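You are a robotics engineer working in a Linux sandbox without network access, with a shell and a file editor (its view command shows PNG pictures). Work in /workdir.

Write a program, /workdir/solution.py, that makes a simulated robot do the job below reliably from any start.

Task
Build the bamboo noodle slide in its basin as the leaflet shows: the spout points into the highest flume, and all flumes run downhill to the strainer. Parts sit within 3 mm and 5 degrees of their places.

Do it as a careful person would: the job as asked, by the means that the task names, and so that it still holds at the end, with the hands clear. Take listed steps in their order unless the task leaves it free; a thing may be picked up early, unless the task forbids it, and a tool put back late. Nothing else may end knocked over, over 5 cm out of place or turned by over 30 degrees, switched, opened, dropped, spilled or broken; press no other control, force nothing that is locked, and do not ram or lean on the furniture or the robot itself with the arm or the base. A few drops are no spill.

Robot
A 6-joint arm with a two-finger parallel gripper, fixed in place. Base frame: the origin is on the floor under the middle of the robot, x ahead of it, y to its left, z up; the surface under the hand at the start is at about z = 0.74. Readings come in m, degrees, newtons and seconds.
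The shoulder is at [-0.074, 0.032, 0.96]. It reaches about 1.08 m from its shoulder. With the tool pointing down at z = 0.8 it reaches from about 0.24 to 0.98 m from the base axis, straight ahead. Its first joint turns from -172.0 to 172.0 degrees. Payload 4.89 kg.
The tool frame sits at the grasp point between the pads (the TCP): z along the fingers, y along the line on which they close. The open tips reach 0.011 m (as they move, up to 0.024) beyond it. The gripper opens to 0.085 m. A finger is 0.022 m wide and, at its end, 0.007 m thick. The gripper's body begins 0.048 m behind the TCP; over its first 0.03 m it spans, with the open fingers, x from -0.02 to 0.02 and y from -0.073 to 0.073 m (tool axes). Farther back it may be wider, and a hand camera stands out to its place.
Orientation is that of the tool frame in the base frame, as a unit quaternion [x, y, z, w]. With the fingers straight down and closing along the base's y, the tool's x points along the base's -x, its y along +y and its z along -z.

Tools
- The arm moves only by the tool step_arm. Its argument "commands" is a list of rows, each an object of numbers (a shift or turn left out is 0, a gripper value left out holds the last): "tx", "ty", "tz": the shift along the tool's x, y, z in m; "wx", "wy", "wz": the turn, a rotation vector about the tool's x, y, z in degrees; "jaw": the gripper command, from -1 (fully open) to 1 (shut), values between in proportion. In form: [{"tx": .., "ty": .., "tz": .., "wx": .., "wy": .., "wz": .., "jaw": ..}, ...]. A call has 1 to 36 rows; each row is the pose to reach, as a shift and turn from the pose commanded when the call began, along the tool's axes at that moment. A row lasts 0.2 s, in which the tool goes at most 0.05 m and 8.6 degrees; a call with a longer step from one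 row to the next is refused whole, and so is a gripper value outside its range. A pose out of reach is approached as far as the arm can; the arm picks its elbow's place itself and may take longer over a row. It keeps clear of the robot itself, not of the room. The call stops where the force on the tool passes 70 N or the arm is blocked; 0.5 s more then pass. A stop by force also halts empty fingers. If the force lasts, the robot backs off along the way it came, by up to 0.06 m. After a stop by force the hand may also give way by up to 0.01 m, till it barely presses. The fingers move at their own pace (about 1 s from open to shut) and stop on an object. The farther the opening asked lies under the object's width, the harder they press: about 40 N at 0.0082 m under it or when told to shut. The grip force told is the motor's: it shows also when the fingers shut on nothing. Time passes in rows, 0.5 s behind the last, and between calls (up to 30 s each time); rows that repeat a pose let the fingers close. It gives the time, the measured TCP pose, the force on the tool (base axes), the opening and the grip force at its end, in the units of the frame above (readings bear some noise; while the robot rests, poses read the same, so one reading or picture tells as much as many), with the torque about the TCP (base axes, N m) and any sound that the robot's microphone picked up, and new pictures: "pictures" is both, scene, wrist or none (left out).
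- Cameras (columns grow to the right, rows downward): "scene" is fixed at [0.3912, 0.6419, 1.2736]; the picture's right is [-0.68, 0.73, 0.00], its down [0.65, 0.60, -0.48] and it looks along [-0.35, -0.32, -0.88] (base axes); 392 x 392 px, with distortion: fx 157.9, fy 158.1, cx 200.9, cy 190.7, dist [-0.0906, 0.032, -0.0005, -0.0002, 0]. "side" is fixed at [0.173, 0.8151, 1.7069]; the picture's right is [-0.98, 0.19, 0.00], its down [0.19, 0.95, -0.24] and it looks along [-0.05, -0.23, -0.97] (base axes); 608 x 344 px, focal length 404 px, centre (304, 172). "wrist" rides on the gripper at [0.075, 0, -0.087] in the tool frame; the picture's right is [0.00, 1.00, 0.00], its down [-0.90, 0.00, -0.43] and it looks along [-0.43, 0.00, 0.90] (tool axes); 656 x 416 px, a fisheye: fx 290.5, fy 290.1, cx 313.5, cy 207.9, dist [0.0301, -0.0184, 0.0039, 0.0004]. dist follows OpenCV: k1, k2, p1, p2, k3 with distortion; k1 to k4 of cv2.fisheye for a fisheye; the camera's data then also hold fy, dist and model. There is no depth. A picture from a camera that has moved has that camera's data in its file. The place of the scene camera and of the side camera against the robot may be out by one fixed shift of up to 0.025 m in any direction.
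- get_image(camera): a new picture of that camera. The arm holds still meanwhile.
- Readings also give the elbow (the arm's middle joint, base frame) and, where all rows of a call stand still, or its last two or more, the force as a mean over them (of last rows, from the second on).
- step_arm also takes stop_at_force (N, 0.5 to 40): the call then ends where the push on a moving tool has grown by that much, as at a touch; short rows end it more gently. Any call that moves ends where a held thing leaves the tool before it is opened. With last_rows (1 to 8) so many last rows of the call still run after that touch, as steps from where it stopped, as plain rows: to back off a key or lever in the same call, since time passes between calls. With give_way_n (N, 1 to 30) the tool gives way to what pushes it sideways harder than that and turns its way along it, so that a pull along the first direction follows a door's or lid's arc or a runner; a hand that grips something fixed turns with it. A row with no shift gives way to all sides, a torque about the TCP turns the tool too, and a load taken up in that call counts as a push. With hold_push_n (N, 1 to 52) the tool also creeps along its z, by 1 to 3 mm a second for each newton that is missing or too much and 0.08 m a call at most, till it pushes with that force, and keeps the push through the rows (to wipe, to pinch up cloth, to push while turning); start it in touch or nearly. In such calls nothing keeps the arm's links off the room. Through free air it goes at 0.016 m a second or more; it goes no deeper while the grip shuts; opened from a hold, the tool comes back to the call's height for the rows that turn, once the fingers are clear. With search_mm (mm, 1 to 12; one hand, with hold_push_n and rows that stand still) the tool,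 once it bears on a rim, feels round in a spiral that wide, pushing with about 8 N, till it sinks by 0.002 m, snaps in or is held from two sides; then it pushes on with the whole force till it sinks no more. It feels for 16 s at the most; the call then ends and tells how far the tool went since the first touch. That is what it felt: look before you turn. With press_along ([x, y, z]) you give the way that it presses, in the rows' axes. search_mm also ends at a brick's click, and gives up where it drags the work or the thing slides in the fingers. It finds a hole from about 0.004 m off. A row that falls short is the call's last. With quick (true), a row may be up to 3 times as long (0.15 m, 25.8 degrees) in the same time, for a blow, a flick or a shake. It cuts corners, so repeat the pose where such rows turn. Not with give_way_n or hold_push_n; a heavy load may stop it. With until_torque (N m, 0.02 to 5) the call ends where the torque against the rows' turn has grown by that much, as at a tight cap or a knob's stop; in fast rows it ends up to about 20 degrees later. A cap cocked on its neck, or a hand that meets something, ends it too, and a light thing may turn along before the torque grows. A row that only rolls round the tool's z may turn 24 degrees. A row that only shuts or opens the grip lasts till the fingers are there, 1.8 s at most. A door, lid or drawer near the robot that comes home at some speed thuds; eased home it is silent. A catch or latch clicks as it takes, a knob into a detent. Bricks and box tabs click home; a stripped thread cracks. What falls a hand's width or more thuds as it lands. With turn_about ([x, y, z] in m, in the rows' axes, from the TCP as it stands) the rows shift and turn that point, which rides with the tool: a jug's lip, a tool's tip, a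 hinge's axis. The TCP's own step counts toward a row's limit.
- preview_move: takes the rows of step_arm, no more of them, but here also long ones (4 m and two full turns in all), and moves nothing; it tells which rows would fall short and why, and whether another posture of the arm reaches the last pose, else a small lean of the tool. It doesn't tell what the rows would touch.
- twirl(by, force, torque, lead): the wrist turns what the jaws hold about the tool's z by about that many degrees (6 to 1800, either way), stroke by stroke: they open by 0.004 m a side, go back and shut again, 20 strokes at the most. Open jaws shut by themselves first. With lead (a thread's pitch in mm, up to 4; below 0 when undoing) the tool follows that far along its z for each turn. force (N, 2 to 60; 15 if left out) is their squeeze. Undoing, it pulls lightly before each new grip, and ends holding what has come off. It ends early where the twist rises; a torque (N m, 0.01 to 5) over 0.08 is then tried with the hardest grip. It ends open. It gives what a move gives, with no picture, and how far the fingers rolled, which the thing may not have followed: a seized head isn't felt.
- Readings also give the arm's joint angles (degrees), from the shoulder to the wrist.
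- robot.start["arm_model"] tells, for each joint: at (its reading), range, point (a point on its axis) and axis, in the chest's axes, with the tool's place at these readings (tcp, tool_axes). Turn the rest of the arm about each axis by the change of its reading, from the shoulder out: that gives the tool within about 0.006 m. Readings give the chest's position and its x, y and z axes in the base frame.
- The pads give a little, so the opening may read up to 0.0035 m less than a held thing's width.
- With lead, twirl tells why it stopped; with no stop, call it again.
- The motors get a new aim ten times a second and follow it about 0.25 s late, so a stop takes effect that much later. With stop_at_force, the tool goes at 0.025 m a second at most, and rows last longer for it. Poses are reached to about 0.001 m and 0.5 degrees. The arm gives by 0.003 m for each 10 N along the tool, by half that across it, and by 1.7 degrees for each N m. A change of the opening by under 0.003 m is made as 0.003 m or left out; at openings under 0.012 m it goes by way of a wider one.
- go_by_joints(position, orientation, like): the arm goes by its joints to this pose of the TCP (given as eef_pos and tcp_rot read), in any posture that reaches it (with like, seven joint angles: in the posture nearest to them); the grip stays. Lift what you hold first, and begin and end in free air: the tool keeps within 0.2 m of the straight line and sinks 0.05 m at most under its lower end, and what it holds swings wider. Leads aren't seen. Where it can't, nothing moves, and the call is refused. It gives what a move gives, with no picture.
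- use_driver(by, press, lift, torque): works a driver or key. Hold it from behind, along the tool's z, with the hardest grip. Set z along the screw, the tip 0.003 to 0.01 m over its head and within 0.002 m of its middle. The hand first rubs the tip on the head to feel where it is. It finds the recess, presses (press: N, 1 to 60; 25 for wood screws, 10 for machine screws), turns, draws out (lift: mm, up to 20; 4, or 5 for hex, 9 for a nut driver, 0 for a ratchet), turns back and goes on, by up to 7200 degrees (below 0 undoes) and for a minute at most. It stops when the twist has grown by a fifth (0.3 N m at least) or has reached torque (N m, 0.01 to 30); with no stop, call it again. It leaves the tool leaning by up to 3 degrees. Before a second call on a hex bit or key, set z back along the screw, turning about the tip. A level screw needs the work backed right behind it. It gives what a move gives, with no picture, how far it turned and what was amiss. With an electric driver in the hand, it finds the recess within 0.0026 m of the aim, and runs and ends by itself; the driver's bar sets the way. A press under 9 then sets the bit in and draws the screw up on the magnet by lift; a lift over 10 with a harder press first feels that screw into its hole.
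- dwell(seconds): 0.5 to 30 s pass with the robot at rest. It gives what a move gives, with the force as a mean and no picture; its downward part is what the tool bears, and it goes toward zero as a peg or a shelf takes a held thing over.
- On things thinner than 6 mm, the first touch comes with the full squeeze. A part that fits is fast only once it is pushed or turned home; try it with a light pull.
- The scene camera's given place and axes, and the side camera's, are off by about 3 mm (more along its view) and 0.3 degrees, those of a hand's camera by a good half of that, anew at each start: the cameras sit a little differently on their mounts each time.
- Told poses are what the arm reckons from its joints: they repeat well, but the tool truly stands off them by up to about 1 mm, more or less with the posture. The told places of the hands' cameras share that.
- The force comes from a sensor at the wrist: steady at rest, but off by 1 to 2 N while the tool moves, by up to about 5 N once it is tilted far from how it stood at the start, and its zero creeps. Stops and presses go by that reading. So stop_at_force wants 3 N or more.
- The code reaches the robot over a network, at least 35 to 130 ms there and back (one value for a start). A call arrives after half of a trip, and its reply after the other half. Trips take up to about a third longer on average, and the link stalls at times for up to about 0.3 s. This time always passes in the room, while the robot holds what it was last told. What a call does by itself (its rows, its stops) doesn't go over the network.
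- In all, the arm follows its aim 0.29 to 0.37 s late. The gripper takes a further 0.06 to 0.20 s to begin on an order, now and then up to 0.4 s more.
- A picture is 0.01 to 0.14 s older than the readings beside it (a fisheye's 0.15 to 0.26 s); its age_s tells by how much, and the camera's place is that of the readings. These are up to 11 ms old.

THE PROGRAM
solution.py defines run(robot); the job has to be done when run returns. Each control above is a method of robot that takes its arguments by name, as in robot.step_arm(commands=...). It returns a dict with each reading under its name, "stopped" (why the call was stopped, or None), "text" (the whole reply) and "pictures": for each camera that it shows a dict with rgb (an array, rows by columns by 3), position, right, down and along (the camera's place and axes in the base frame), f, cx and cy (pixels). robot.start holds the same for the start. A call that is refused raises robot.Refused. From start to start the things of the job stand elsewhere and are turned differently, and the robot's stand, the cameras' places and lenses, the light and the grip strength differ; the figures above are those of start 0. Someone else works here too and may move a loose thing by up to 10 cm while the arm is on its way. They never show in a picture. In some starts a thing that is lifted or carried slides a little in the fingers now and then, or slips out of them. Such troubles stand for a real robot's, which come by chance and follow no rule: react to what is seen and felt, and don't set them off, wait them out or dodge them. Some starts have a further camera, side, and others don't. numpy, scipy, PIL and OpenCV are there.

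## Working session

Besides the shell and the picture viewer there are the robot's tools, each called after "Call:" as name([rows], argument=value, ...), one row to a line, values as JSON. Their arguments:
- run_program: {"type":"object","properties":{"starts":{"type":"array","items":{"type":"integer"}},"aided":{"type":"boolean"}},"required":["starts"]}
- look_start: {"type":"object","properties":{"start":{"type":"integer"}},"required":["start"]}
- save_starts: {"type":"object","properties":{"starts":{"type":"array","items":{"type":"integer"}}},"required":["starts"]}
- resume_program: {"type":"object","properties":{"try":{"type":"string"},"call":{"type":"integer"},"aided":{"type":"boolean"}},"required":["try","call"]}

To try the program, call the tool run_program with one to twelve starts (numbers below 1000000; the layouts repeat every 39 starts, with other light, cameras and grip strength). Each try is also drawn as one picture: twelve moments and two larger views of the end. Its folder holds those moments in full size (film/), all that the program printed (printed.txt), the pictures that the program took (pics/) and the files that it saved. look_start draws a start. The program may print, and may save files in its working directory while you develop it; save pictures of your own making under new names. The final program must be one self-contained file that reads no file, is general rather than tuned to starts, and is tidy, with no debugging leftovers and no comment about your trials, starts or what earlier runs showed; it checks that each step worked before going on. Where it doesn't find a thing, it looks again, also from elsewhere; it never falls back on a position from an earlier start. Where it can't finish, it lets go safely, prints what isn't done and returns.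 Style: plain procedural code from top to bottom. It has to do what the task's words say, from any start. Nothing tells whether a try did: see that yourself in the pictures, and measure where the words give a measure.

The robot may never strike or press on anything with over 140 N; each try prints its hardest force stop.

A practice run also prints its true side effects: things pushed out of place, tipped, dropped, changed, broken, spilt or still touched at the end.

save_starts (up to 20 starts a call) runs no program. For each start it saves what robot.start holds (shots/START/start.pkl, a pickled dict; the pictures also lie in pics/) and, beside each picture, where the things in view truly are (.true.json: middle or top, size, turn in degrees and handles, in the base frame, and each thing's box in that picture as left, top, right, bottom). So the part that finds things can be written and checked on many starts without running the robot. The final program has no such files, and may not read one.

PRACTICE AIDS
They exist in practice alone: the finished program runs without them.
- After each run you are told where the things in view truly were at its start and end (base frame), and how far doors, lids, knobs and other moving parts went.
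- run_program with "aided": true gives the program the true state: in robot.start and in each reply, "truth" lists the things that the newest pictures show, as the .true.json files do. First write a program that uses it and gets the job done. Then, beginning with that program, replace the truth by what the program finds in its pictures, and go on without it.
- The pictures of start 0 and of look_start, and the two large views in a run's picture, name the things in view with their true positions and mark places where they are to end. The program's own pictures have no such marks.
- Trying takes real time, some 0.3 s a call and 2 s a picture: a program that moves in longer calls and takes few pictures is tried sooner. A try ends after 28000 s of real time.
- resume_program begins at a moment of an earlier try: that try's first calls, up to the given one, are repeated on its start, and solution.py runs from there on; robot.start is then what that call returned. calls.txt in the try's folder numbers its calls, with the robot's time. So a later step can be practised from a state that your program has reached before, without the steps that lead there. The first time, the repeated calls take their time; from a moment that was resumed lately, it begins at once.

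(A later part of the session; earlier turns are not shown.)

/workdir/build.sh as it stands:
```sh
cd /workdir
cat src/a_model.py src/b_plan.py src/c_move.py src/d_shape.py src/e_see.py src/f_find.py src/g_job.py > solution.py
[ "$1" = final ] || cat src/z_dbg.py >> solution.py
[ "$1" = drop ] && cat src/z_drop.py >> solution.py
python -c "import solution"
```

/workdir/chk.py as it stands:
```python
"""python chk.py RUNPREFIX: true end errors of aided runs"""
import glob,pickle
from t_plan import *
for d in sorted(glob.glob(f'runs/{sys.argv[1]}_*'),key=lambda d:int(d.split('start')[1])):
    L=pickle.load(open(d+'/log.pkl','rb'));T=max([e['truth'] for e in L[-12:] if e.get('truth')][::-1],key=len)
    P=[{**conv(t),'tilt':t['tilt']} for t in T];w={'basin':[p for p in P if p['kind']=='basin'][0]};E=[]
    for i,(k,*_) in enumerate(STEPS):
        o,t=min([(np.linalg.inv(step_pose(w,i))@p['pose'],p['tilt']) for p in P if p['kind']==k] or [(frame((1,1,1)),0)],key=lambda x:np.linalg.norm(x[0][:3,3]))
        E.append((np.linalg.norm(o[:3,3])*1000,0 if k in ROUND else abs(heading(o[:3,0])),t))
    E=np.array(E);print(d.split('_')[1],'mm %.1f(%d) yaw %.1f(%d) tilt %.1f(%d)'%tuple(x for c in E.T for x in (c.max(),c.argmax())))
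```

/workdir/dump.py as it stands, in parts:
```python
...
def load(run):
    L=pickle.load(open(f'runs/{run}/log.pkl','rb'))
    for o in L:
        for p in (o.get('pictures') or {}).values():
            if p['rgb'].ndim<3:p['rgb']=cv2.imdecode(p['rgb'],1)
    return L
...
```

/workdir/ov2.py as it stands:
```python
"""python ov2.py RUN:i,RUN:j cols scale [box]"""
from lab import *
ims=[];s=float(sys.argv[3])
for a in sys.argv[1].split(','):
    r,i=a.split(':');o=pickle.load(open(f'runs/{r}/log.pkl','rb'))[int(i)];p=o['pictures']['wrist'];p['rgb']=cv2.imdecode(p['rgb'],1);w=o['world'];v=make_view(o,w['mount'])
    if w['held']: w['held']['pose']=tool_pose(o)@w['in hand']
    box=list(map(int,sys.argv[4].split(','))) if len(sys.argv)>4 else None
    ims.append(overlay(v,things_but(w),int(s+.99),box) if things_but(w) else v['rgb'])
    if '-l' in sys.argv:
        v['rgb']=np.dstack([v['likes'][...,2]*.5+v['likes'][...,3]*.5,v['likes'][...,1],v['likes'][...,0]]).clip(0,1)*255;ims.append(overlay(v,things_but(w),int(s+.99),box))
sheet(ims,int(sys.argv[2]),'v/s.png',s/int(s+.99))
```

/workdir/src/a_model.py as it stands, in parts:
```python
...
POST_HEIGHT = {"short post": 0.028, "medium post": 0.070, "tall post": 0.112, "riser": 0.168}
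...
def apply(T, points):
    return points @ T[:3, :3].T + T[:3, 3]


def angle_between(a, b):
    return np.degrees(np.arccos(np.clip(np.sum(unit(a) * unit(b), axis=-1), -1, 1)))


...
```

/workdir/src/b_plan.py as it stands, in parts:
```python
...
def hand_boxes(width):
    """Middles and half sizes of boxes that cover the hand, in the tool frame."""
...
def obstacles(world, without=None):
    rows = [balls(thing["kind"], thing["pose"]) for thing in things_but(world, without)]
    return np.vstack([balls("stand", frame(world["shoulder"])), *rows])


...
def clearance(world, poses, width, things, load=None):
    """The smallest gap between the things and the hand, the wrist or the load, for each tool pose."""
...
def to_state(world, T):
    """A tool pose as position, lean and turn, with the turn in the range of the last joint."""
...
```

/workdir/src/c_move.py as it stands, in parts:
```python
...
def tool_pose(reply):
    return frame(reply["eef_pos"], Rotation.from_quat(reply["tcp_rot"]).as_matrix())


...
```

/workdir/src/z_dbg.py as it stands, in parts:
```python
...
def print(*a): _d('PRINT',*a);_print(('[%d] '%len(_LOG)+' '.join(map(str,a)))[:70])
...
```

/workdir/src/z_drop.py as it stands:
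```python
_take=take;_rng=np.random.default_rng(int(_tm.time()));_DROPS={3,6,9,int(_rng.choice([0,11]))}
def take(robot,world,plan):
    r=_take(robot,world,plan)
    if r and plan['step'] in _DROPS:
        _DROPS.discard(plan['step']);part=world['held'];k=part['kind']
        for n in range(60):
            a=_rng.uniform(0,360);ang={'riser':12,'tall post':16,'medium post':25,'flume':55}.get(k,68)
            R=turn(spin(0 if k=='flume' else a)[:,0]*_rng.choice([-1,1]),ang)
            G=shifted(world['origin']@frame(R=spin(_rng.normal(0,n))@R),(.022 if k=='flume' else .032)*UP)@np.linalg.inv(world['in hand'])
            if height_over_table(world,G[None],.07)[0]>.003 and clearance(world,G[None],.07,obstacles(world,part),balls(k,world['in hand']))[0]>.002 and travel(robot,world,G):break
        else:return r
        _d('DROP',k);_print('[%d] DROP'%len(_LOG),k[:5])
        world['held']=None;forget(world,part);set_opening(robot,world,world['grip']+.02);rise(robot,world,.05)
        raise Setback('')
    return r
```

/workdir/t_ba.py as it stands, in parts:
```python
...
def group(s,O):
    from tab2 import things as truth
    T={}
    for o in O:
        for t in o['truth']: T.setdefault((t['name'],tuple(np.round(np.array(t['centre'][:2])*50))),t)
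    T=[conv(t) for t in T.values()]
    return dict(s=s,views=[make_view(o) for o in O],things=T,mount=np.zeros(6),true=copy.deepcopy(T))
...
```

```bash
cd /workdir && python chk.py 026; awk '/^STEP/{c++} c>=1' runs/026_start123/dbg.txt | cut -c1-170 | grep -v "^      slide" | sed -n '1,4p;22,125p' | grep -v "refit \(fl\|str\|tall\|ris\|sp\)"
```

```text
start123 mm 1.8(11) yaw 1.0(6) tilt 0.0(0)
STEP None medium post merit 3.5 lean 7 85
  1 403.8 travel<take<transfer [0.1805, 0.3128, 0.8302] F [-0.3, -0.1, -0.2] w 0.0424  
  2 404.6 look<take<transfer [0.1805, 0.3128, 0.8302] F [-0.3, -0.2, -0.1] w 0.0424  
      refit medium post True 4337 0.94 0.92 d [0.6, 0.3, 0.2, 0.0, -0.3, -0.0] err [40.9, -0.1, 14.4]  tilt 90/89.9
 16 434.2 look<measure<seat [0.226, 0.2842, 0.7997] F [1.8, -2.4, 0.7] w 0.0259  
      refit medium post True 5473 0.68 0.93 d [-0.4, 0.1, 0.1, -0.3, 0.6, 0.0] err [1.3, -2.7, -0.6]  tilt 1/0.8
 17 436.6 set_opening<let_go<transfer [0.2261, 0.2842, 0.7997] F [1.7, -2.1, 0.3] w 0.0356  
 18 438.3 glide<rise<let_go [0.226, 0.2832, 0.8549] F [2.0, -1.7, -0.4] w 0.0356  
 19 439.1 look<transfer [0.226, 0.2832, 0.8548] F [1.9, -1.5, -0.4] w 0.0356  
      refit medium post True 469 0.71 0.53 d [-0.4, -0.6, -0.0, 0.0, -0.0, 0.0] err [1.4, -2.8, -0.0]  tilt 0/0.0
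STEP 5 medium post merit 24.5 lean 0 0
 20 445.8 travel<take<transfer [0.3102, 0.2333, 0.977] F [0.2, -0.1, -0.7] w 0.0416  
 21 449.1 travel<take<transfer [0.2193, 0.3008, 0.8551] F [-1.0, 0.4, 0.0] w 0.0416  
 22 450.1 look<take<transfer [0.2194, 0.3007, 0.8551] F [-0.9, 0.7, 0.1] w 0.0416  
      refit medium post True 3370 0.94 0.90 d [1.9, 0.5, 0.0, -0.0, -0.0, -0.0] err [1.0, -0.9, -0.0]  tilt 0/0.0
 23 451.3 glide<take<transfer [0.2192, 0.3031, 0.8562] F [-0.1, 0.4, -0.8] w 0.0416  
 24 455.7 feel_down<take<transfer [0.2188, 0.3036, 0.8015] F [-0.2, 0.4, -0.1] w 0.0416  
 25 456.6 look<take<transfer [0.2188, 0.3036, 0.8016] F [-0.3, 0.5, -0.3] w 0.0416  
      refit medium post True 7248 0.96 0.94 d [0.2, 0.1, 0.0, 0.0, 0.0, -0.0] err [0.9, -0.7, -0.0]  tilt 0/0.0
 26 458.0 set_opening<take<transfer [0.2187, 0.3036, 0.8017] F [-0.6, 0.5, 0.3] w 0.0259  
 27 459.2 glide<rise<take [0.2187, 0.3037, 0.8193] F [0.2, 0.2, -1.3] w 0.0259  
 28 464.1 travel<carry<transfer [0.3832, 0.321, 1.0554] F [-1.1, 0.8, -1.1] w 0.0259  
 29 468.4 travel<carry<transfer [0.2995, 0.4533, 0.8437] F [0.1, -0.3, 0.0] w 0.0259  
 30 469.2 look<measure<carry [0.2995, 0.4533, 0.8438] F [0.1, 0.1, -0.1] w 0.0259  
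      refit medium post True 6294 0.98 0.96 d [0.3, 0.4, 0.6, 0.1, 0.2, 0.0] err [0.5, -1.1, 0.8]  tilt 0/0.6
 31 470.7 glide<seat<transfer [0.2986, 0.4529, 0.825] F [-0.5, 0.1, 0.6] w 0.0259  
 32 471.6 look<measure<seat [0.2986, 0.453, 0.8252] F [-0.3, 0.1, 0.4] w 0.0259  
      refit medium post True 6255 0.98 0.96 d [-0.3, 0.1, -0.4, 0.1, -0.1, -0.0] err [0.1, 0.0, 0.8]  tilt 0/0.3
 33 472.9 glide<seat<transfer [0.2986, 0.453, 0.8251] F [-1.0, 0.0, -0.1] w 0.0259  
 34 474.2 feel_down<seat<transfer [0.2984, 0.4527, 0.8226] F [-0.2, -0.7, 0.1] w 0.0259 ['stopped in row 4: the force on the tool changed by as much as was aske'] stopped
      depth [-0.1, -0.3, 13.2] nudge [0. 0. 0.]
 35 475.5 feel_down<seat<transfer [0.2983, 0.4526, 0.8226] F [0.1, -0.2, 1.2] w 0.0259 ['stopped in row 4: the force on the tool changed by as much as was aske'] stopped 
      depth [-0.2, -0.4, 13.2] nudge [0. 0. 0.]
 36 476.4 look<measure<seat [0.2984, 0.4527, 0.8226] F [0.0, 0.1, 0.0] w 0.0259  
      refit medium post True 6268 0.97 0.97 d [0.3, -0.2, 0.2, 0.1, 0.1, -0.0] err [0.0, -0.0, 0.4]  tilt 0/0.3
 37 477.6 glide<rise<seat [0.2982, 0.4526, 0.8276] F [-0.4, 1.1, -0.7] w 0.0259  
 38 478.7 glide<seat<transfer [0.2982, 0.4527, 0.8256] F [0.3, -0.7, -0.9] w 0.0259  
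 39 479.5 look<measure<seat [0.2982, 0.4527, 0.8256] F [0.2, -0.7, -0.8] w 0.0259  
      refit medium post True 6302 0.98 0.96 d [-0.2, -0.1, -0.5, 0.0, -0.1, -0.0] err [0.3, -0.5, -0.1]  tilt 0/0.1
 40 480.8 glide<seat<transfer [0.2982, 0.4527, 0.8256] F [0.4, -0.7, -0.8] w 0.0259  
 41 482.0 feel_down<seat<transfer [0.2981, 0.453, 0.8226] F [-0.1, 1.1, 0.7] w 0.0259 ['stopped in row 3: the force on the tool changed by as much as was aske'] stopped i
      depth [-0.2, 0.2, 12.9] nudge [0. 0. 0.]
 42 483.3 feel_down<seat<transfer [0.2981, 0.453, 0.8226] F [-0.9, 0.9, 1.6] w 0.0259 ['stopped in row 4: the force on the tool changed by as much as was aske'] stopped i
      depth [-0.2, 0.2, 12.9] nudge [0. 0. 0.]
 43 484.1 look<measure<seat [0.2982, 0.453, 0.8226] F [-0.8, 0.9, 0.3] w 0.0259  
      refit medium post True 6308 0.97 0.97 d [-0.1, -0.1, 0.3, -0.0, 0.1, 0.0] err [0.5, -0.2, 0.3]  tilt 0/0.1
 44 485.4 glide<rise<seat [0.2981, 0.4526, 0.8275] F [-0.6, 0.1, -0.3] w 0.0259  
 45 486.4 glide<seat<transfer [0.2982, 0.4528, 0.8255] F [-0.6, 0.4, -0.6] w 0.0259  
 46 487.3 look<measure<seat [0.2982, 0.4528, 0.8254] F [-0.6, 0.2, -0.4] w 0.0259  
      refit medium post True 6287 0.98 0.98 d [-0.2, 0.1, 0.0, 0.0, 0.0, -0.0] err [0.4, -0.6, 0.1]  tilt 0/0.1
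 47 488.6 glide<seat<transfer [0.3005, 0.453, 0.8252] F [0.1, 0.0, -0.1] w 0.0259  
 48 489.9 feel_down<seat<transfer [0.3002, 0.4531, 0.8224] F [-0.5, 0.1, 1.4] w 0.0259 ['stopped in row 4: the force on the tool changed by as much as was aske'] stopped 
      depth [2.1, 0.3, 13.1] nudge [2. 0. 0.]
 49 491.1 feel_down<seat<transfer [0.3002, 0.453, 0.8224] F [-1.1, -0.3, 1.6] w 0.0259 ['stopped in row 3: the force on the tool changed by as much as was aske'] stopped 
      depth [2.1, 0.2, 13.1] nudge [2. 0. 0.]
 50 492.0 look<measure<seat [0.3002, 0.4531, 0.8224] F [-0.8, 0.0, 0.2] w 0.0259  
      refit medium post True 6285 0.97 0.98 d [0.2, 0.1, 0.5, 0.0, 0.1, 0.0] err [0.3, -0.1, 0.6]  tilt 0/0.1
 51 493.2 glide<rise<seat [0.3003, 0.453, 0.8277] F [-1.0, 0.9, -0.7] w 0.0259  
 52 494.3 glide<seat<transfer [0.2978, 0.4529, 0.8243] F [-0.1, 0.5, -0.4] w 0.0259  
 53 495.2 look<measure<seat [0.2979, 0.4529, 0.8244] F [0.1, 0.6, -0.3] w 0.0259  
      refit medium post True 6269 0.97 0.97 d [0.2, 0.3, 0.0, 0.0, 0.0, -0.0] err [-0.2, -0.1, 0.6]  tilt 0/0.2
 54 496.4 glide<seat<transfer [0.2957, 0.4527, 0.8242] F [0.2, -0.5, -0.4] w 0.0259  
 55 497.8 feel_down<seat<transfer [0.2958, 0.4528, 0.8223] F [-0.6, 0.0, 1.0] w 0.0259 ['stopped in row 4: the force on the tool changed by as much as was aske'] stopped 
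      depth [-2.2, 0.3, 13.5] nudge [-2.  0.  0.]
 56 499.1 feel_down<seat<transfer [0.2957, 0.4527, 0.8223] F [-0.2, -0.3, -0.3] w 0.0259 ['stopped in row 4: the force on the tool changed by as much as was aske'] stoppe
      depth [-2.3, 0.2, 13.5] nudge [-2.  0.  0.]
 57 499.9 look<measure<seat [0.2958, 0.4528, 0.8223] F [-0.1, -0.3, -0.7] w 0.0259  
      refit medium post True 6276 0.97 0.98 d [-0.2, 0.1, 0.2, -0.0, 0.0, -0.0] err [0.5, -0.4, 0.7]  tilt 0/0.2
 58 501.2 glide<rise<seat [0.2955, 0.4526, 0.8272] F [-1.0, 0.8, -0.6] w 0.0259  
 59 502.3 glide<seat<transfer [0.2989, 0.4525, 0.8251] F [-0.7, 0.4, -0.8] w 0.0259  
 60 503.1 look<measure<seat [0.2988, 0.4524, 0.8251] F [-0.8, 0.2, -0.7] w 0.0259  
      refit medium post True 6288 0.97 0.97 d [0.2, -0.4, -0.2, -0.1, -0.0, -0.0] err [1.0, -0.1, 0.3]  tilt 0/0.3
 61 504.4 glide<seat<transfer [0.297, 0.4542, 0.8237] F [-0.3, 0.3, 0.6] w 0.0259  
 62 505.8 feel_down<seat<transfer [0.2974, 0.4542, 0.8223] F [0.1, 0.8, 0.8] w 0.0259 ['stopped in row 4: the force on the tool changed by as much as was aske'] stopped i
      depth [-0.7, 1.7, 13.5] nudge [0. 2. 0.]
 63 507.3 feel_down<seat<transfer [0.2973, 0.4541, 0.8223] F [-0.2, 0.6, 1.2] w 0.0259 ['stopped in row 4: the force on the tool changed by as much as was aske'] stopped 
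      depth [-0.8, 1.6, 13.5] nudge [0. 2. 0.]
 64 508.1 look<measure<seat [0.2974, 0.4542, 0.8223] F [0.1, 0.7, -0.2] w 0.0259  
      refit medium post True 6280 0.97 0.98 d [-0.2, 0.3, -0.1, 0.2, -0.1, -0.0] err [0.2, -0.0, 0.4]  tilt 0/0.1
 65 509.4 glide<rise<seat [0.2974, 0.454, 0.8273] F [0.3, 1.1, -0.9] w 0.0259  
 66 510.5 glide<seat<transfer [0.2986, 0.4526, 0.8249] F [-0.4, 1.3, -0.7] w 0.0259  
 67 511.3 look<measure<seat [0.2986, 0.4526, 0.8249] F [-0.4, 1.3, -0.5] w 0.0259  
      refit medium post True 6314 0.97 0.99 d [-0.1, -0.1, 0.1, -0.1, 0.1, -0.0] err [0.6, -0.7, 0.1]  tilt 0/0.2
 68 512.6 glide<seat<transfer [0.2982, 0.4517, 0.8252] F [-0.6, 0.6, -0.2] w 0.0259  
 69 513.9 feel_down<seat<transfer [0.2982, 0.4515, 0.8223] F [-0.2, 0.6, -0.7] w 0.0259 ['stopped in row 4: the force on the tool changed by as much as was aske'] stopped
      depth [-0.1, -1.4, 13.5] nudge [ 0. -2.  0.]
 70 515.2 feel_down<seat<transfer [0.2981, 0.4515, 0.8223] F [-0.4, -0.1, 0.6] w 0.0259 ['stopped in row 4: the force on the tool changed by as much as was aske'] stopped
      depth [-0.2, -1.4, 13.5] nudge [ 0. -2.  0.]
 71 516.0 look<measure<seat [0.2982, 0.4515, 0.8223] F [-0.4, 0.3, -0.6] w 0.0259  
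      refit medium post True 6333 0.97 0.98 d [0.2, 0.1, 0.0, 0.1, -0.0, 0.0] err [0.2, -0.2, 0.6]  tilt 0/0.3
 72 517.3 glide<rise<seat [0.298, 0.4516, 0.8272] F [-0.5, 0.0, -0.4] w 0.0259  
PRINT Setback: the medium post could not be set in its place.
 73 522.2 travel<carry<put_back [0.2008, 0.3241, 0.8784] F [-0.4, 1.6, -0.5] w 0.0259  
 74 523.7 travel<carry<put_back [0.2196, 0.3027, 0.8365] F [-0.5, 0.1, -0.8] w 0.0259  
 75 524.5 look<measure<carry [0.2196, 0.3028, 0.8366] F [-0.8, 0.6, -0.9] w 0.0259  
      refit medium post True 6217 0.97 0.93 d [-0.2, -0.1, -0.2, -0.1, 0.1, -0.0] err [0.9, -0.1, 0.7]  tilt 0/0.3
 76 525.8 glide<put_back [0.218, 0.3043, 0.8354] F [0.5, 0.6, -0.1] w 0.0259  
 77 529.1 feel_down<put_back [0.2179, 0.304, 0.8011] F [-0.9, -0.2, 4.0] w 0.0259 ['stopped in row 14: the force on the tool changed by as much as was ask'] stopped in ro
 78 530.2 set_opening<let_go<put_back [0.2179, 0.304, 0.8011] F [0.3, 0.6, 0.8] w 0.0365  
 79 531.9 glide<rise<let_go [0.2183, 0.3043, 0.8568] F [-0.4, 1.0, -0.8] w 0.0365  
 80 536.7 travel<look_from<survey [0.3345, 0.259, 1.0998] F [-0.5, 1.4, 0.0] w 0.0853  
 81 538.5 travel<look_from<survey [0.2817, 0.3723, 1.0706] F [0.5, 0.6, 0.2] w 0.0853  
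 82 539.4 look<look_from<survey [0.2817, 0.3722, 1.0706] F [0.5, 0.6, 0.5] w 0.0853  
 83 541.6 travel<look_from<survey [0.1527, 0.4162, 1.0704] F [0.0, 0.2, -0.1] w 0.0853  
 84 542.5 look<look_from<survey [0.1528, 0.4161, 1.0704] F [0.2, 0.2, -0.2] w 0.0853  
 85 544.5 travel<look_from<survey [0.1424, 0.5428, 1.0688] F [0.6, 0.1, -0.4] w 0.0853  
 86 545.3 look<look_from<survey [0.1425, 0.5426, 1.0688] F [0.4, 0.0, -0.3] w 0.0853  
 87 547.5 travel<look_from<survey [0.1252, 0.7141, 1.0701] F [-0.4, 0.7, -0.3] w 0.0853  
```

```bash
cd /workdir && sh build.sh && python - <<'E'
import pickle,numpy as np,solution as S
L=pickle.load(open('runs/026_start123/log.pkl','rb'))
for i in (36,50,57,64,71):
    o=L[i];w=o['world'];T=S.tool_pose(o);Ti=np.linalg.inv(T)
    print(i,'clear',S.clearance(w,T[None],0.026,S.obstacles(w,w['held'])).round(4),S.to_state(w,T).round(3))
    for t in o['truth']:
        p=np.array(t['centre']);p[2]=t['foot_top_z'][1]
        q=S.apply(Ti,p)*1000
        if np.hypot(*q[:2])<140 and q[2]<0:print('   ',t['name'],q.round(1))
E
python ov2.py 026_start123:36 1 1.3
```

```text
36 clear [0.0125] [2.98000e-01 4.53000e-01 8.23000e-01 9.20000e-02 4.64000e-01 1.29433e+02]
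    bamboo flume [120.6 -58.   -2.3]
    medium bamboo post [ 55.2 -58.8  -5.7]
    medium bamboo post [  0.6  -0.2 -19.4]
    tall bamboo post [-104.   -76.1  -40.7]
    bamboo riser [-39.3 -64.9 -96.3]
50 clear [0.0123] [ 3.00000e-01  4.53000e-01  8.22000e-01 -1.04000e-01  4.90000e-02
  1.29433e+02]
    bamboo flume [121.4 -59.7  -3.6]
    medium bamboo post [ 56.  -60.4  -6.5]
    medium bamboo post [  0.   -0.3 -19.6]
    tall bamboo post [-103.4  -77.6  -40.4]
    bamboo riser [-39.1 -66.2 -96.4]
57 clear [0.0147] [ 2.96000e-01  4.53000e-01  8.22000e-01 -1.04000e-01  4.90000e-02
  1.29433e+02]
    bamboo flume [118.9 -56.1  -3.7]
    medium bamboo post [ 53.4 -56.8  -6.6]
    medium bamboo post [  0.6  -0.5 -19.7]
    tall bamboo post [-106.   -74.   -40.5]
    bamboo riser [-41.7 -62.6 -96.6]
64 clear [0.0149] [ 2.97000e-01  4.54000e-01  8.22000e-01 -1.04000e-01  4.90000e-02
  1.29433e+02]
    bamboo flume [118.8 -58.2  -3.7]
    medium bamboo post [ 53.4 -58.9  -6.6]
    medium bamboo post [  0.1  -0.5 -19.7]
    tall bamboo post [-106.1  -76.1  -40.5]
    bamboo riser [-41.8 -64.7 -96.5]
71 clear [0.0116] [  0.298   0.452   0.822   0.311  -0.146 129.842]
    bamboo flume [121.8 -56.2  -3.7]
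    medium bamboo post [ 56.4 -57.4  -6.9]
    medium bamboo post [  0.6   0.3 -19.7]
    tall bamboo post [-102.8  -75.5  -41.4]
    bamboo riser [-38.4 -63.2 -97.1]
```

View /workdir/v/s.png

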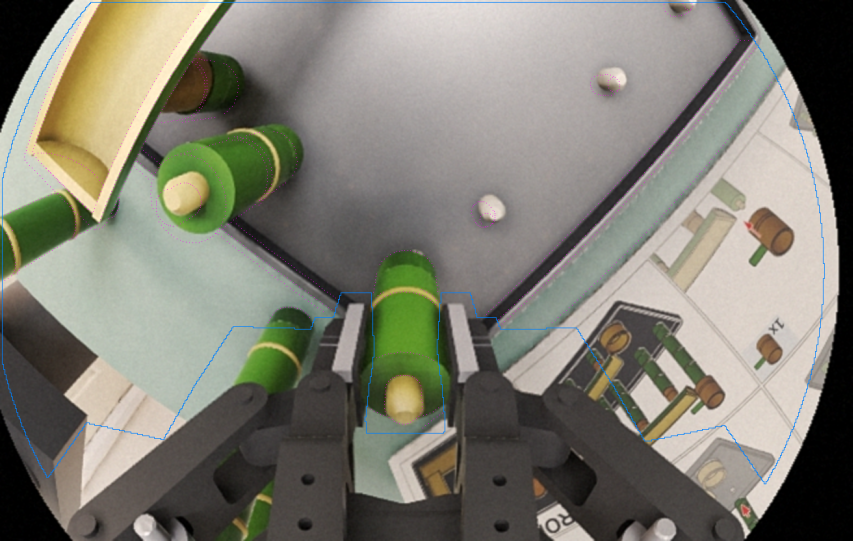

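```bash
cd /workdir && cat > t_touch.py <<'E'
import pickle,numpy as np,solution as S,glob,re
P=[]
for d in sorted(glob.glob('runs/0*_start*')):
    try:L=pickle.load(open(d+'/log.pkl','rb'))
    except Exception:continue
    if not isinstance(L,list) or not L or 'tag' not in L[0]:continue
    tr=None
    for i,o in enumerate(L):
        if o.get('truth') and o.get('pictures'):tr={**(tr or {}),**{(t['name'],tuple(np.round(t['centre'][:2],2))):t for t in []}};cur=o['truth'];W=o.get('world')
        if 'feel_down' not in o['tag'] or 'put_back' in o['tag']:continue
        stop='stopped in row' in o['text']
        T=S.tool_pose(o);Ti=np.linalg.inv(T)
        if 'take' in o['tag']:bad=stop
        else:
            if not W or not W.get('held'):continue
            h=(T@W['in hand'])[2,3];z=[.748+s[2] for s in S.STEPS]+[.74];bad=stop and min(abs(h-np.array([.748+s[2] for s in S.STEPS if s[0]==W['held']['kind']]+[.74])))>.004
        if not W:continue
        near=[]
        for p in W['parts']:
            if p is W.get('held') or p['kind'] not in S.POST_HEIGHT or p['pose'][2,2]<.9:continue
            q=S.apply(Ti@p['pose'],np.array([0,0,S.POST_HEIGHT[p['kind']]+.011]))*1000
            if np.hypot(*q[:2])<130 and q[2]<-30:near.append(q);P.append((bad,*q,o['gripper_width']))
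        if bad:print(d[5:],i,o['tag'][10:14],'w%.0f'%(o['gripper_width']*1e3),[q.round(0).tolist() for q in near],'lean %.0f'%S.angle_between(-T[:3,2],S.UP),'z%.4f'%T[2,3])
P=np.array(P);np.save('v/touch.npy',P)
from PIL import Image,ImageDraw
im=Image.new('RGB',(900,900),'white');d=ImageDraw.Draw(im)
mid,half=S.hand_boxes(.03)
for m,h in zip(mid*1000,half*1000):d.rectangle([450+3.4*(m[0]-h[0]),450+3.4*(m[1]-h[1]),450+3.4*(m[0]+h[0]),450+3.4*(m[1]+h[1])],outline='lightblue')
for b,x,y,z,w in P:
    if z<-70 or b:d.text((450+3.4*x-8,450+3.4*y-5),'%d'%-z,fill='red' if b else 'black')
im.save('v/s.png')
E
python t_touch.py
```

```text
010_start14 110 feel w41 [] lean 1 z0.8361
010_start14 111 feel w41 [] lean 1 z0.8358
011_start10 105 seat w26 [] lean 0 z0.7881
012_start10 192 seat w26 [] lean 3 z0.8729
012_start10 193 seat w26 [] lean 3 z0.8729
012_start2 41 seat w55 [] lean 1 z0.7860
012_start2 42 seat w55 [] lean 1 z0.7844
012_start2 47 seat w55 [] lean 2 z0.7850
012_start2 48 seat w55 [] lean 2 z0.7848
012_start2 53 seat w55 [] lean 7 z0.7857
012_start2 54 seat w55 [] lean 7 z0.7854
012_start2 59 seat w54 [] lean 6 z0.7841
012_start2 71 seat w54 [] lean 6 z0.7872
012_start2 72 seat w54 [] lean 6 z0.7869
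012_start2 104 seat w56 [] lean 1 z0.7906
012_start2 105 seat w56 [] lean 1 z0.7895
012_start2 110 seat w56 [] lean 7 z0.7858
012_start2 111 seat w56 [] lean 7 z0.7854
012_start2 122 seat w55 [] lean 18 z0.7890
012_start2 123 seat w55 [] lean 18 z0.7886
012_start2 128 seat w55 [] lean 18 z0.7877
012_start2 129 seat w55 [] lean 18 z0.7873
012_start2 134 seat w55 [] lean 22 z0.7880
012_start2 135 seat w55 [] lean 22 z0.7880
012_start2 172 seat w56 [] lean 1 z0.7883
012_start2 173 seat w56 [] lean 1 z0.7870
012_start2 184 seat w56 [] lean 1 z0.7906
012_start2 185 seat w56 [] lean 1 z0.7903
012_start2 196 seat w56 [] lean 2 z0.7903
012_start2 197 seat w56 [] lean 1 z0.7899
012_start2 202 seat w56 [] lean 2 z0.7877
012_start2 234 seat w54 [] lean 1 z0.7887
012_start2 235 seat w54 [] lean 1 z0.7886
012_start2 246 seat w54 [] lean 1 z0.7891
012_start2 247 seat w54 [] lean 1 z0.7889
012_start2 258 seat w54 [] lean 1 z0.7906
012_start2 259 seat w54 [] lean 1 z0.7903
012_start29 104 seat w26 [] lean 31 z0.7911
012_start29 105 seat w26 [] lean 31 z0.7911
012_start35 197 seat w26 [] lean 7 z0.8729
012_start35 198 seat w26 [] lean 7 z0.8728
012_start35 203 seat w26 [] lean 5 z0.8726
012_start35 204 seat w26 [] lean 5 z0.8725
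014_start12 167 seat w26 [[6.0, -81.0, -34.0]] lean 2 z0.8301
014_start12 168 seat w26 [[6.0, -81.0, -34.0]] lean 2 z0.8298
014_start12 173 seat w26 [[5.0, -80.0, -34.0]] lean 1 z0.8295
014_start16 113 seat w26 [[-69.0, -110.0, -37.0]] lean 1 z0.8275
014_start16 139 take w58 [] lean 0 z0.7915
014_start18 55 seat w26 [[-67.0, -89.0, -75.0], [71.0, -94.0, -31.0], [-11.0, -92.0, -32.0]] lean 1 z0.7886
014_start19 227 seat w26 [] lean 1 z0.9203
014_start19 228 seat w26 [] lean 1 z0.9199
014_start2 117 seat w41 [] lean 0 z0.8349
014_start21 69 seat w26 [[68.0, -96.0, -73.0]] lean 0 z0.7894
014_start21 70 seat w26 [[69.0, -96.0, -74.0]] lean 0 z0.7880
014_start21 75 seat w26 [[68.0, -98.0, -74.0]] lean 1 z0.7881
014_start21 76 seat w26 [[68.0, -98.0, -74.0]] lean 1 z0.7880
014_start21 81 seat w26 [[68.0, -96.0, -75.0]] lean 0 z0.7881
014_start21 187 seat w26 [] lean 5 z0.8726
014_start21 188 seat w26 [] lean 5 z0.8724
014_start22 175 seat w26 [] lean 1 z0.8723
014_start22 176 seat w26 [] lean 1 z0.8723
014_start24 55 seat w26 [[-7.0, -112.0, -74.0]] lean 1 z0.7891
014_start24 160 seat w26 [] lean 1 z0.8725
014_start24 161 seat w26 [] lean 1 z0.8725
014_start24 166 seat w26 [] lean 1 z0.8726
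014_start24 167 seat w26 [] lean 1 z0.8726
014_start24 172 seat w26 [] lean 1 z0.8724
014_start24 173 seat w26 [] lean 1 z0.8722
014_start24 178 seat w26 [] lean 1 z0.8724
014_start24 179 seat w26 [] lean 1 z0.8724
014_start24 184 seat w26 [] lean 1 z0.8722
014_start24 185 seat w26 [] lean 1 z0.8722
014_start24 190 seat w26 [[129.0, -7.0, -46.0]] lean 1 z0.8723
014_start24 191 seat w26 [[129.0, -6.0, -46.0]] lean 1 z0.8723
014_start6 106 seat w41 [] lean 0 z0.8348
014_start6 107 seat w41 [] lean 0 z0.8348
014_start6 112 seat w41 [] lean 1 z0.8341
014_start6 113 seat w41 [] lean 1 z0.8299
014_start6 152 seat w26 [[65.0, 48.0, -96.0]] lean 1 z0.8223
014_start6 153 seat w26 [[65.0, 48.0, -96.0]] lean 1 z0.8223
014_start6 194 seat w26 [[114.0, 41.0, -51.0]] lean 2 z0.8720
014_start6 195 seat w26 [[114.0, 41.0, -51.0]] lean 2 z0.8720
014_start6 200 seat w26 [[111.0, 40.0, -60.0]] lean 6 z0.8725
014_start6 201 seat w26 [[112.0, 40.0, -60.0]] lean 6 z0.8724
014_start6 206 seat w26 [[111.0, 41.0, -59.0]] lean 6 z0.8722
014_start6 207 seat w26 [[111.0, 42.0, -59.0]] lean 6 z0.8721
014_start6 212 seat w26 [[110.0, 37.0, -58.0]] lean 5 z0.8719
014_start6 213 seat w26 [[110.0, 37.0, -58.0]] lean 5 z0.8719
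014_start6 218 seat w26 [[113.0, 40.0, -57.0]] lean 5 z0.8720
014_start6 219 seat w26 [[113.0, 40.0, -57.0]] lean 5 z0.8719
014_start6 224 seat w26 [[107.0, 39.0, -60.0]] lean 7 z0.8720
014_start6 225 seat w26 [[107.0, 39.0, -61.0]] lean 7 z0.8720
016_start25 39 seat w54 [] lean 1 z0.7850
016_start25 98 seat w26 [] lean 50 z0.7899
016_start26 102 seat w26 [[-16.0, 112.0, -42.0]] lean 24 z0.7889
016_start30 81 seat w26 [] lean 0 z0.7885
018_start28 44 seat w26 [] lean 20 z0.7729
019_start33 115 take w42 [] lean 0 z0.8140
020_start38 57 seat w26 [] lean 0 z0.7882
020_start55 203 seat w41 [] lean 9 z0.9226
020_start55 204 seat w40 [] lean 9 z0.9215
020_start55 210 seat w39 [] lean 12 z0.9190
020_start55 211 seat w9 [] lean 12 z0.9080
022_start84 40 seat w56 [] lean 2 z0.7853
022_start95 249 seat w24 [[-121.0, -7.0, -57.0]] lean 1 z0.7735
022_start98 57 seat w26 [[75.0, -93.0, -73.0], [35.0, -115.0, -31.0]] lean 1 z0.7885
024_start123 58 seat w26 [[83.0, -65.0, -73.0], [51.0, -110.0, -31.0]] lean 1 z0.7888
024_start123 162 seat w26 [[-83.0, 88.0, -130.0], [59.0, 76.0, -88.0], [-110.0, 26.0, -77.0]] lean 8 z0.7740
024_start138 58 seat w25 [[67.0, -95.0, -74.0]] lean 0 z0.7885
024_start144 81 seat w26 [] lean 13 z0.7884
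026_start123 34 seat w26 [[-40.0, -65.0, -96.0], [-105.0, -76.0, -41.0]] lean 0 z0.8226
026_start123 35 seat w26 [[-40.0, -65.0, -96.0], [-105.0, -76.0, -41.0]] lean 0 z0.8226
026_start123 41 seat w26 [[-42.0, -64.0, -96.0], [-106.0, -76.0, -40.0]] lean 0 z0.8226
026_start123 42 seat w26 [[-42.0, -64.0, -96.0], [-106.0, -76.0, -40.0]] lean 0 z0.8226
026_start123 48 seat w26 [[-40.0, -66.0, -96.0], [-104.0, -77.0, -40.0]] lean 0 z0.8224
026_start123 49 seat w26 [[-40.0, -66.0, -96.0], [-104.0, -77.0, -40.0]] lean 0 z0.8224
026_start123 55 seat w26 [[-43.0, -62.0, -97.0], [-107.0, -74.0, -40.0]] lean 0 z0.8223
026_start123 56 seat w26 [[-43.0, -62.0, -97.0], [-107.0, -74.0, -40.0]] lean 0 z0.8223
026_start123 62 seat w26 [[-43.0, -64.0, -97.0]] lean 0 z0.8223
026_start123 63 seat w26 [[-43.0, -64.0, -97.0]] lean 0 z0.8223
026_start123 69 seat w26 [[-40.0, -63.0, -97.0], [-104.0, -75.0, -41.0]] lean 0 z0.8223
026_start123 70 seat w26 [[-40.0, -63.0, -97.0], [-104.0, -75.0, -41.0]] lean 0 z0.8223
```

View /workdir/v/s.png

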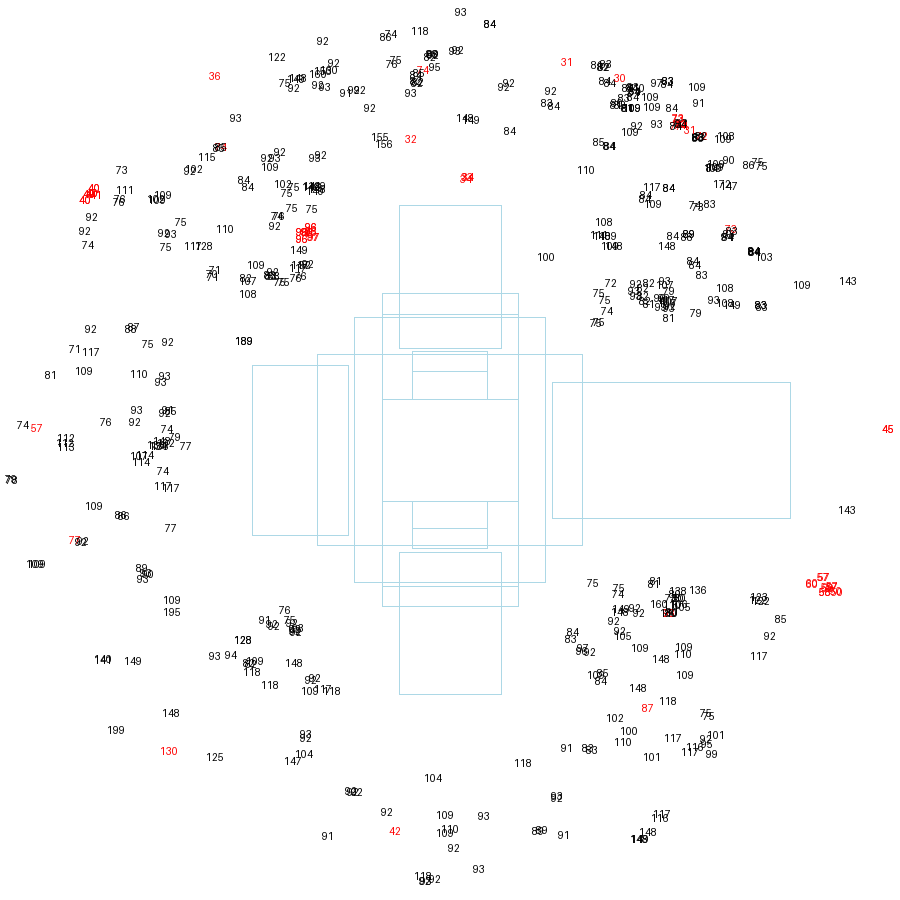

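```bash
cd /workdir && grep -n "slide\|^STEP\|PRINT" runs/026_start123/dbg.txt | cut -c1-140 | head -40; grep -h "slide" runs/024_start123/dbg.txt | cut -c1-150 | sed -n '1,4p;18,40p'
```

```text
2:STEP None medium post merit 3.5 lean 7 85
17:      slide 6992 0.99 0.44 [3.7, -0.8, 0.5] err [1.0, -2.7, 0.0] -0.3 tilt 0/0.0 
21:      slide 8670 0.99 0.40 [1.2, 0.3, 0.3] err [1.3, -4.0, 0.0] -0.1 tilt 0/0.0 
27:      slide 9897 0.99 0.37 [0.1, -0.4, -0.1] err [0.9, -4.0, 0.0] -0.1 tilt 0/0.0 
31:      slide 7534 1.00 0.38 [-0.5, 0.2, -0.2] err [1.1, -3.5, 0.0] -0.4 tilt 0/0.0 
33:STEP 5 medium post merit 24.5 lean 0 0
48:      slide 63502 0.99 0.22 [0.8, -0.8, -0.3] err [0.3, -4.3, 0.0] -0.7 tilt 0/0.0 
52:      slide 72294 0.99 0.18 [0.2, 0.0, -0.1] err [0.4, -4.5, 0.0] -0.7 tilt 0/0.0 
60:      slide 73410 0.99 0.19 [-0.0, 0.1, -0.0] err [0.4, -4.5, 0.0] -0.8 tilt 0/0.0 
65:      slide 72040 0.99 0.17 [0.2, 0.0, 0.0] err [0.5, -4.7, 0.0] -0.7 tilt 0/0.0 
73:      slide 73499 0.99 0.17 [-0.1, -0.0, -0.0] err [0.4, -4.5, 0.0] -0.7 tilt 0/0.0 
78:      slide 72169 0.99 0.18 [0.4, 0.0, -0.0] err [0.5, -4.9, 0.0] -0.7 tilt 0/0.0 
86:      slide 73292 0.99 0.22 [-0.1, -0.2, -0.0] err [0.3, -4.8, 0.0] -0.8 tilt 0/0.0 
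91:      slide 72583 0.99 0.21 [-0.2, -0.2, 0.0] err [0.1, -4.6, 0.0] -0.8 tilt 0/0.0 
99:      slide 73805 0.99 0.24 [0.2, 0.1, -0.0] err [0.2, -4.8, 0.0] -0.8 tilt 0/0.0 
104:      slide 71931 0.99 0.23 [-0.2, 0.1, 0.0] err [0.3, -4.6, 0.0] -0.8 tilt 0/0.0 
112:      slide 74144 0.99 0.21 [0.1, -0.0, 0.0] err [0.3, -4.8, 0.0] -0.8 tilt 0/0.0 
117:      slide 72011 0.99 0.20 [-0.2, 0.1, 0.0] err [0.4, -4.6, 0.0] -0.7 tilt 0/0.0 
125:      slide 73341 0.99 0.20 [0.1, -0.1, -0.0] err [0.3, -4.7, 0.0] -0.8 tilt 0/0.0 
127:PRINT Setback: the medium post could not be set in its place.
132:      slide 22314 0.99 0.45 [-0.9, -1.8, 0.3] err [-1.6, -3.8, 0.0] -0.5 tilt 0/0.0 
148:      slide 79716 1.00 0.67 [-3.6, 2.2, 0.1] err [0.7, -0.2, 0.0] -0.5 tilt 0/0.0 
159:STEP 5 medium post merit 24.2 lean 0 0
174:      slide 49903 0.99 0.45 [-0.1, -0.1, -0.1] err [0.5, -0.1, 0.0] -0.6 tilt 0/0.0 
178:      slide 54654 0.99 0.49 [0.2, 0.4, -0.1] err [0.9, -0.3, 0.0] -0.6 tilt 0/0.0 
184:      slide 59398 0.99 0.65 [-0.0, 0.7, 0.3] err [1.6, -0.3, 0.0] -0.4 tilt 0/0.0 
188:      slide 47073 0.99 0.64 [-0.1, -1.1, -0.2] err [0.5, -0.1, 0.0] -0.6 tilt 0/0.0 
190:STEP 6 flume merit 18.6 lean 0 0
204:      slide 23539 1.00 0.74 [0.1, -0.0, 0.1] err [0.5, -0.3, 0.0] -0.5 tilt 0/0.0 
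208:      slide 24627 1.00 0.78 [-0.4, 0.0, 0.0] err [0.5, 0.2, 0.0] -0.5 tilt 0/0.0 
214:      slide 26061 1.00 0.74 [0.1, -0.4, 0.0] err [0.1, 0.1, 0.0] -0.5 tilt 0/0.0 
218:      slide 25508 0.99 0.62 [0.2, 0.5, -0.1] err [0.7, -0.1, 0.0] -0.5 tilt 0/0.0 
220:STEP 7 tall post merit 21.2 lean 0 0
234:      slide 43253 1.00 0.52 [0.5, -0.1, -0.2] err [0.6, -0.6, 0.0] -0.7 tilt 0/0.0 
238:      slide 47900 1.00 0.48 [-0.0, -0.0, -0.0] err [0.5, -0.5, 0.0] -0.7 tilt 0/0.0 
244:      slide 51931 1.00 0.30 [0.1, -0.2, -0.1] err [0.3, -0.6, 0.0] -0.8 tilt 0/0.0 
248:      slide 39143 0.99 0.54 [0.3, 0.2, 0.0] err [0.4, -0.9, 0.0] -0.8 tilt 0/0.0 
250:STEP 8 tall post merit 24.7 lean 0 0
264:      slide 51084 1.00 0.68 [-0.3, 0.4, 0.1] err [0.8, -0.6, 0.0] -0.7 tilt 0/0.0 
268:      slide 58700 1.00 0.71 [0.2, -0.2, 0.0] err [0.6, -0.8, 0.0] -0.6 tilt 0/0.0 
      slide 53368 1.00 0.77 [-1.0, 0.6, 0.0] err [-0.2, -0.8, -0.0] -0.5 tilt 0/0.0 ('mount', [0.4, 0.6, -0.4, 0.0, 0.0, 0.0])
      slide 106951 1.00 0.74 [-0.1, -0.1, 0.0] err [-0.3, -0.7, 0.0] -0.5 tilt 0/0.0 
      slide 292480 1.00 0.78 [0.1, 0.2, 0.1] err [-0.2, -0.8, 0.0] -0.4 tilt 0/0.0 ('mount', [0.5, 0.8, -0.4, 0.0, 0.0, -0.1])
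      slide 95385 1.00 0.62 [-0.0, 0.3, 0.1] err [0.1, -0.8, 0.0] -0.3 tilt 0/0.0 
      slide 47204 1.00 0.87 [-0.3, -0.0, 0.0] err [0.7, 0.1, 0.0] -0.4 tilt 0/0.0 
      slide 52147 1.00 0.66 [0.3, -0.0, 0.0] err [0.7, -0.2, 0.0] -0.4 tilt 0/0.0 
      slide 44904 0.99 0.76 [0.1, 0.0, -0.1] err [0.8, -0.2, 0.0] -0.5 tilt 0/0.0 
      slide 82627 1.00 0.67 [0.1, -0.2, 0.0] err [0.6, -0.3, 0.0] -0.5 tilt 0/0.0 
      slide 70784 1.00 0.74 [0.1, -0.2, -0.2] err [0.4, -0.4, 0.0] -0.7 tilt 0/0.0 
      slide 77829 0.99 0.69 [-0.1, 0.1, 0.1] err [0.5, -0.3, 0.0] -0.5 tilt 0/0.0 
      slide 84534 0.99 0.64 [-0.2, -0.0, -0.1] err [0.5, -0.1, 0.0] -0.6 tilt 0/0.0 
      slide 63355 1.00 0.73 [0.1, 0.1, -0.0] err [0.6, -0.2, 0.0] -0.7 tilt 0/0.0 
      slide 12183 1.00 0.56 [-1.3, 1.5, -0.3] err [2.1, 1.1, 0.0] -0.9 tilt 0/0.0 
      slide 12127 0.99 0.30 [0.8, -0.1, -0.0] err [2.0, 0.4, 0.0] -1.0 tilt 0/0.0 
      slide 11548 1.00 0.35 [-0.6, -0.2, 0.1] err [1.8, 1.0, 0.0] -0.8 tilt 0/0.0 
      slide 12987 0.99 0.64 [0.6, -0.9, 0.3] err [0.9, 0.4, 0.0] -0.6 tilt 0/0.0 
      slide 6832 0.99 0.57 [3.9, 0.1, 0.3] err [0.9, -3.5, 0.0] -0.3 tilt 0/0.0 
      slide 8537 0.99 0.48 [0.5, -0.0, 0.1] err [0.9, -4.0, 0.0] -0.2 tilt 0/0.0 
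      slide 9793 0.99 0.47 [-0.0, -0.2, 0.0] err [0.7, -3.9, 0.0] -0.1 tilt 0/0.0 
      slide 7372 1.00 0.48 [-0.4, 0.3, -0.2] err [1.0, -3.5, 0.0] -0.3 tilt 0/0.0 
```

```bash
cd /workdir && python - <<'E'
import re,glob,numpy as np
R=[]
for f in sorted(glob.glob('runs/02[0-6]_*/dbg.txt')):
    for l in open(f):
        m=re.match(r'\s+slide (\d+) ([\d.]+) ([\d.]+) \[(.*?)\] err \[(.*?)\]',l)
        if m:
            e=np.array(eval(m.group(5)));R.append((int(m.group(1)),float(m.group(3)),np.hypot(*e[:2]),f))
A=np.array([r[:3] for r in R]);print(len(A))
for lo,hi in ((0,1),(1,1.5),(1.5,2),(2,3),(3,99)):
    s=(A[:,2]>=lo)&(A[:,2]<hi);print(lo,hi,s.sum(),np.quantile(A[s,1],[0,.02,.1,.5,.9]).round(2),np.quantile(A[s,0],[0,.1,.5]).round(0))
import collections
print(collections.Counter(r[3][5:17] for r in R if r[2]>2.2))
E
```

```text
1987
0 1 864 [0.   0.24 0.45 0.7  0.84] [  409. 17872. 42987.]
1 1.5 504 [0.1  0.27 0.47 0.7  0.84] [ 3907. 17701. 42680.]
1.5 2 349 [0.07 0.23 0.41 0.7  0.85] [ 6629. 18460. 39295.]
2 3 188 [0.14 0.27 0.4  0.69 0.83] [ 1892. 16553. 38029.]
3 99 82 [0.17 0.18 0.21 0.57 0.76] [ 2084.  6866. 30356.]
Counter({'022_start101': 47, '022_start87/': 47, '020_start49/': 26, '023_start101': 18, '026_start123': 18, '020_start58/': 8, '022_start81/': 5, '024_start123': 5, '020_start43/': 4, '020_start52/': 4, '022_start104': 4, '024_start135': 4, '020_start46/': 3, '022_start93/': 2})
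```

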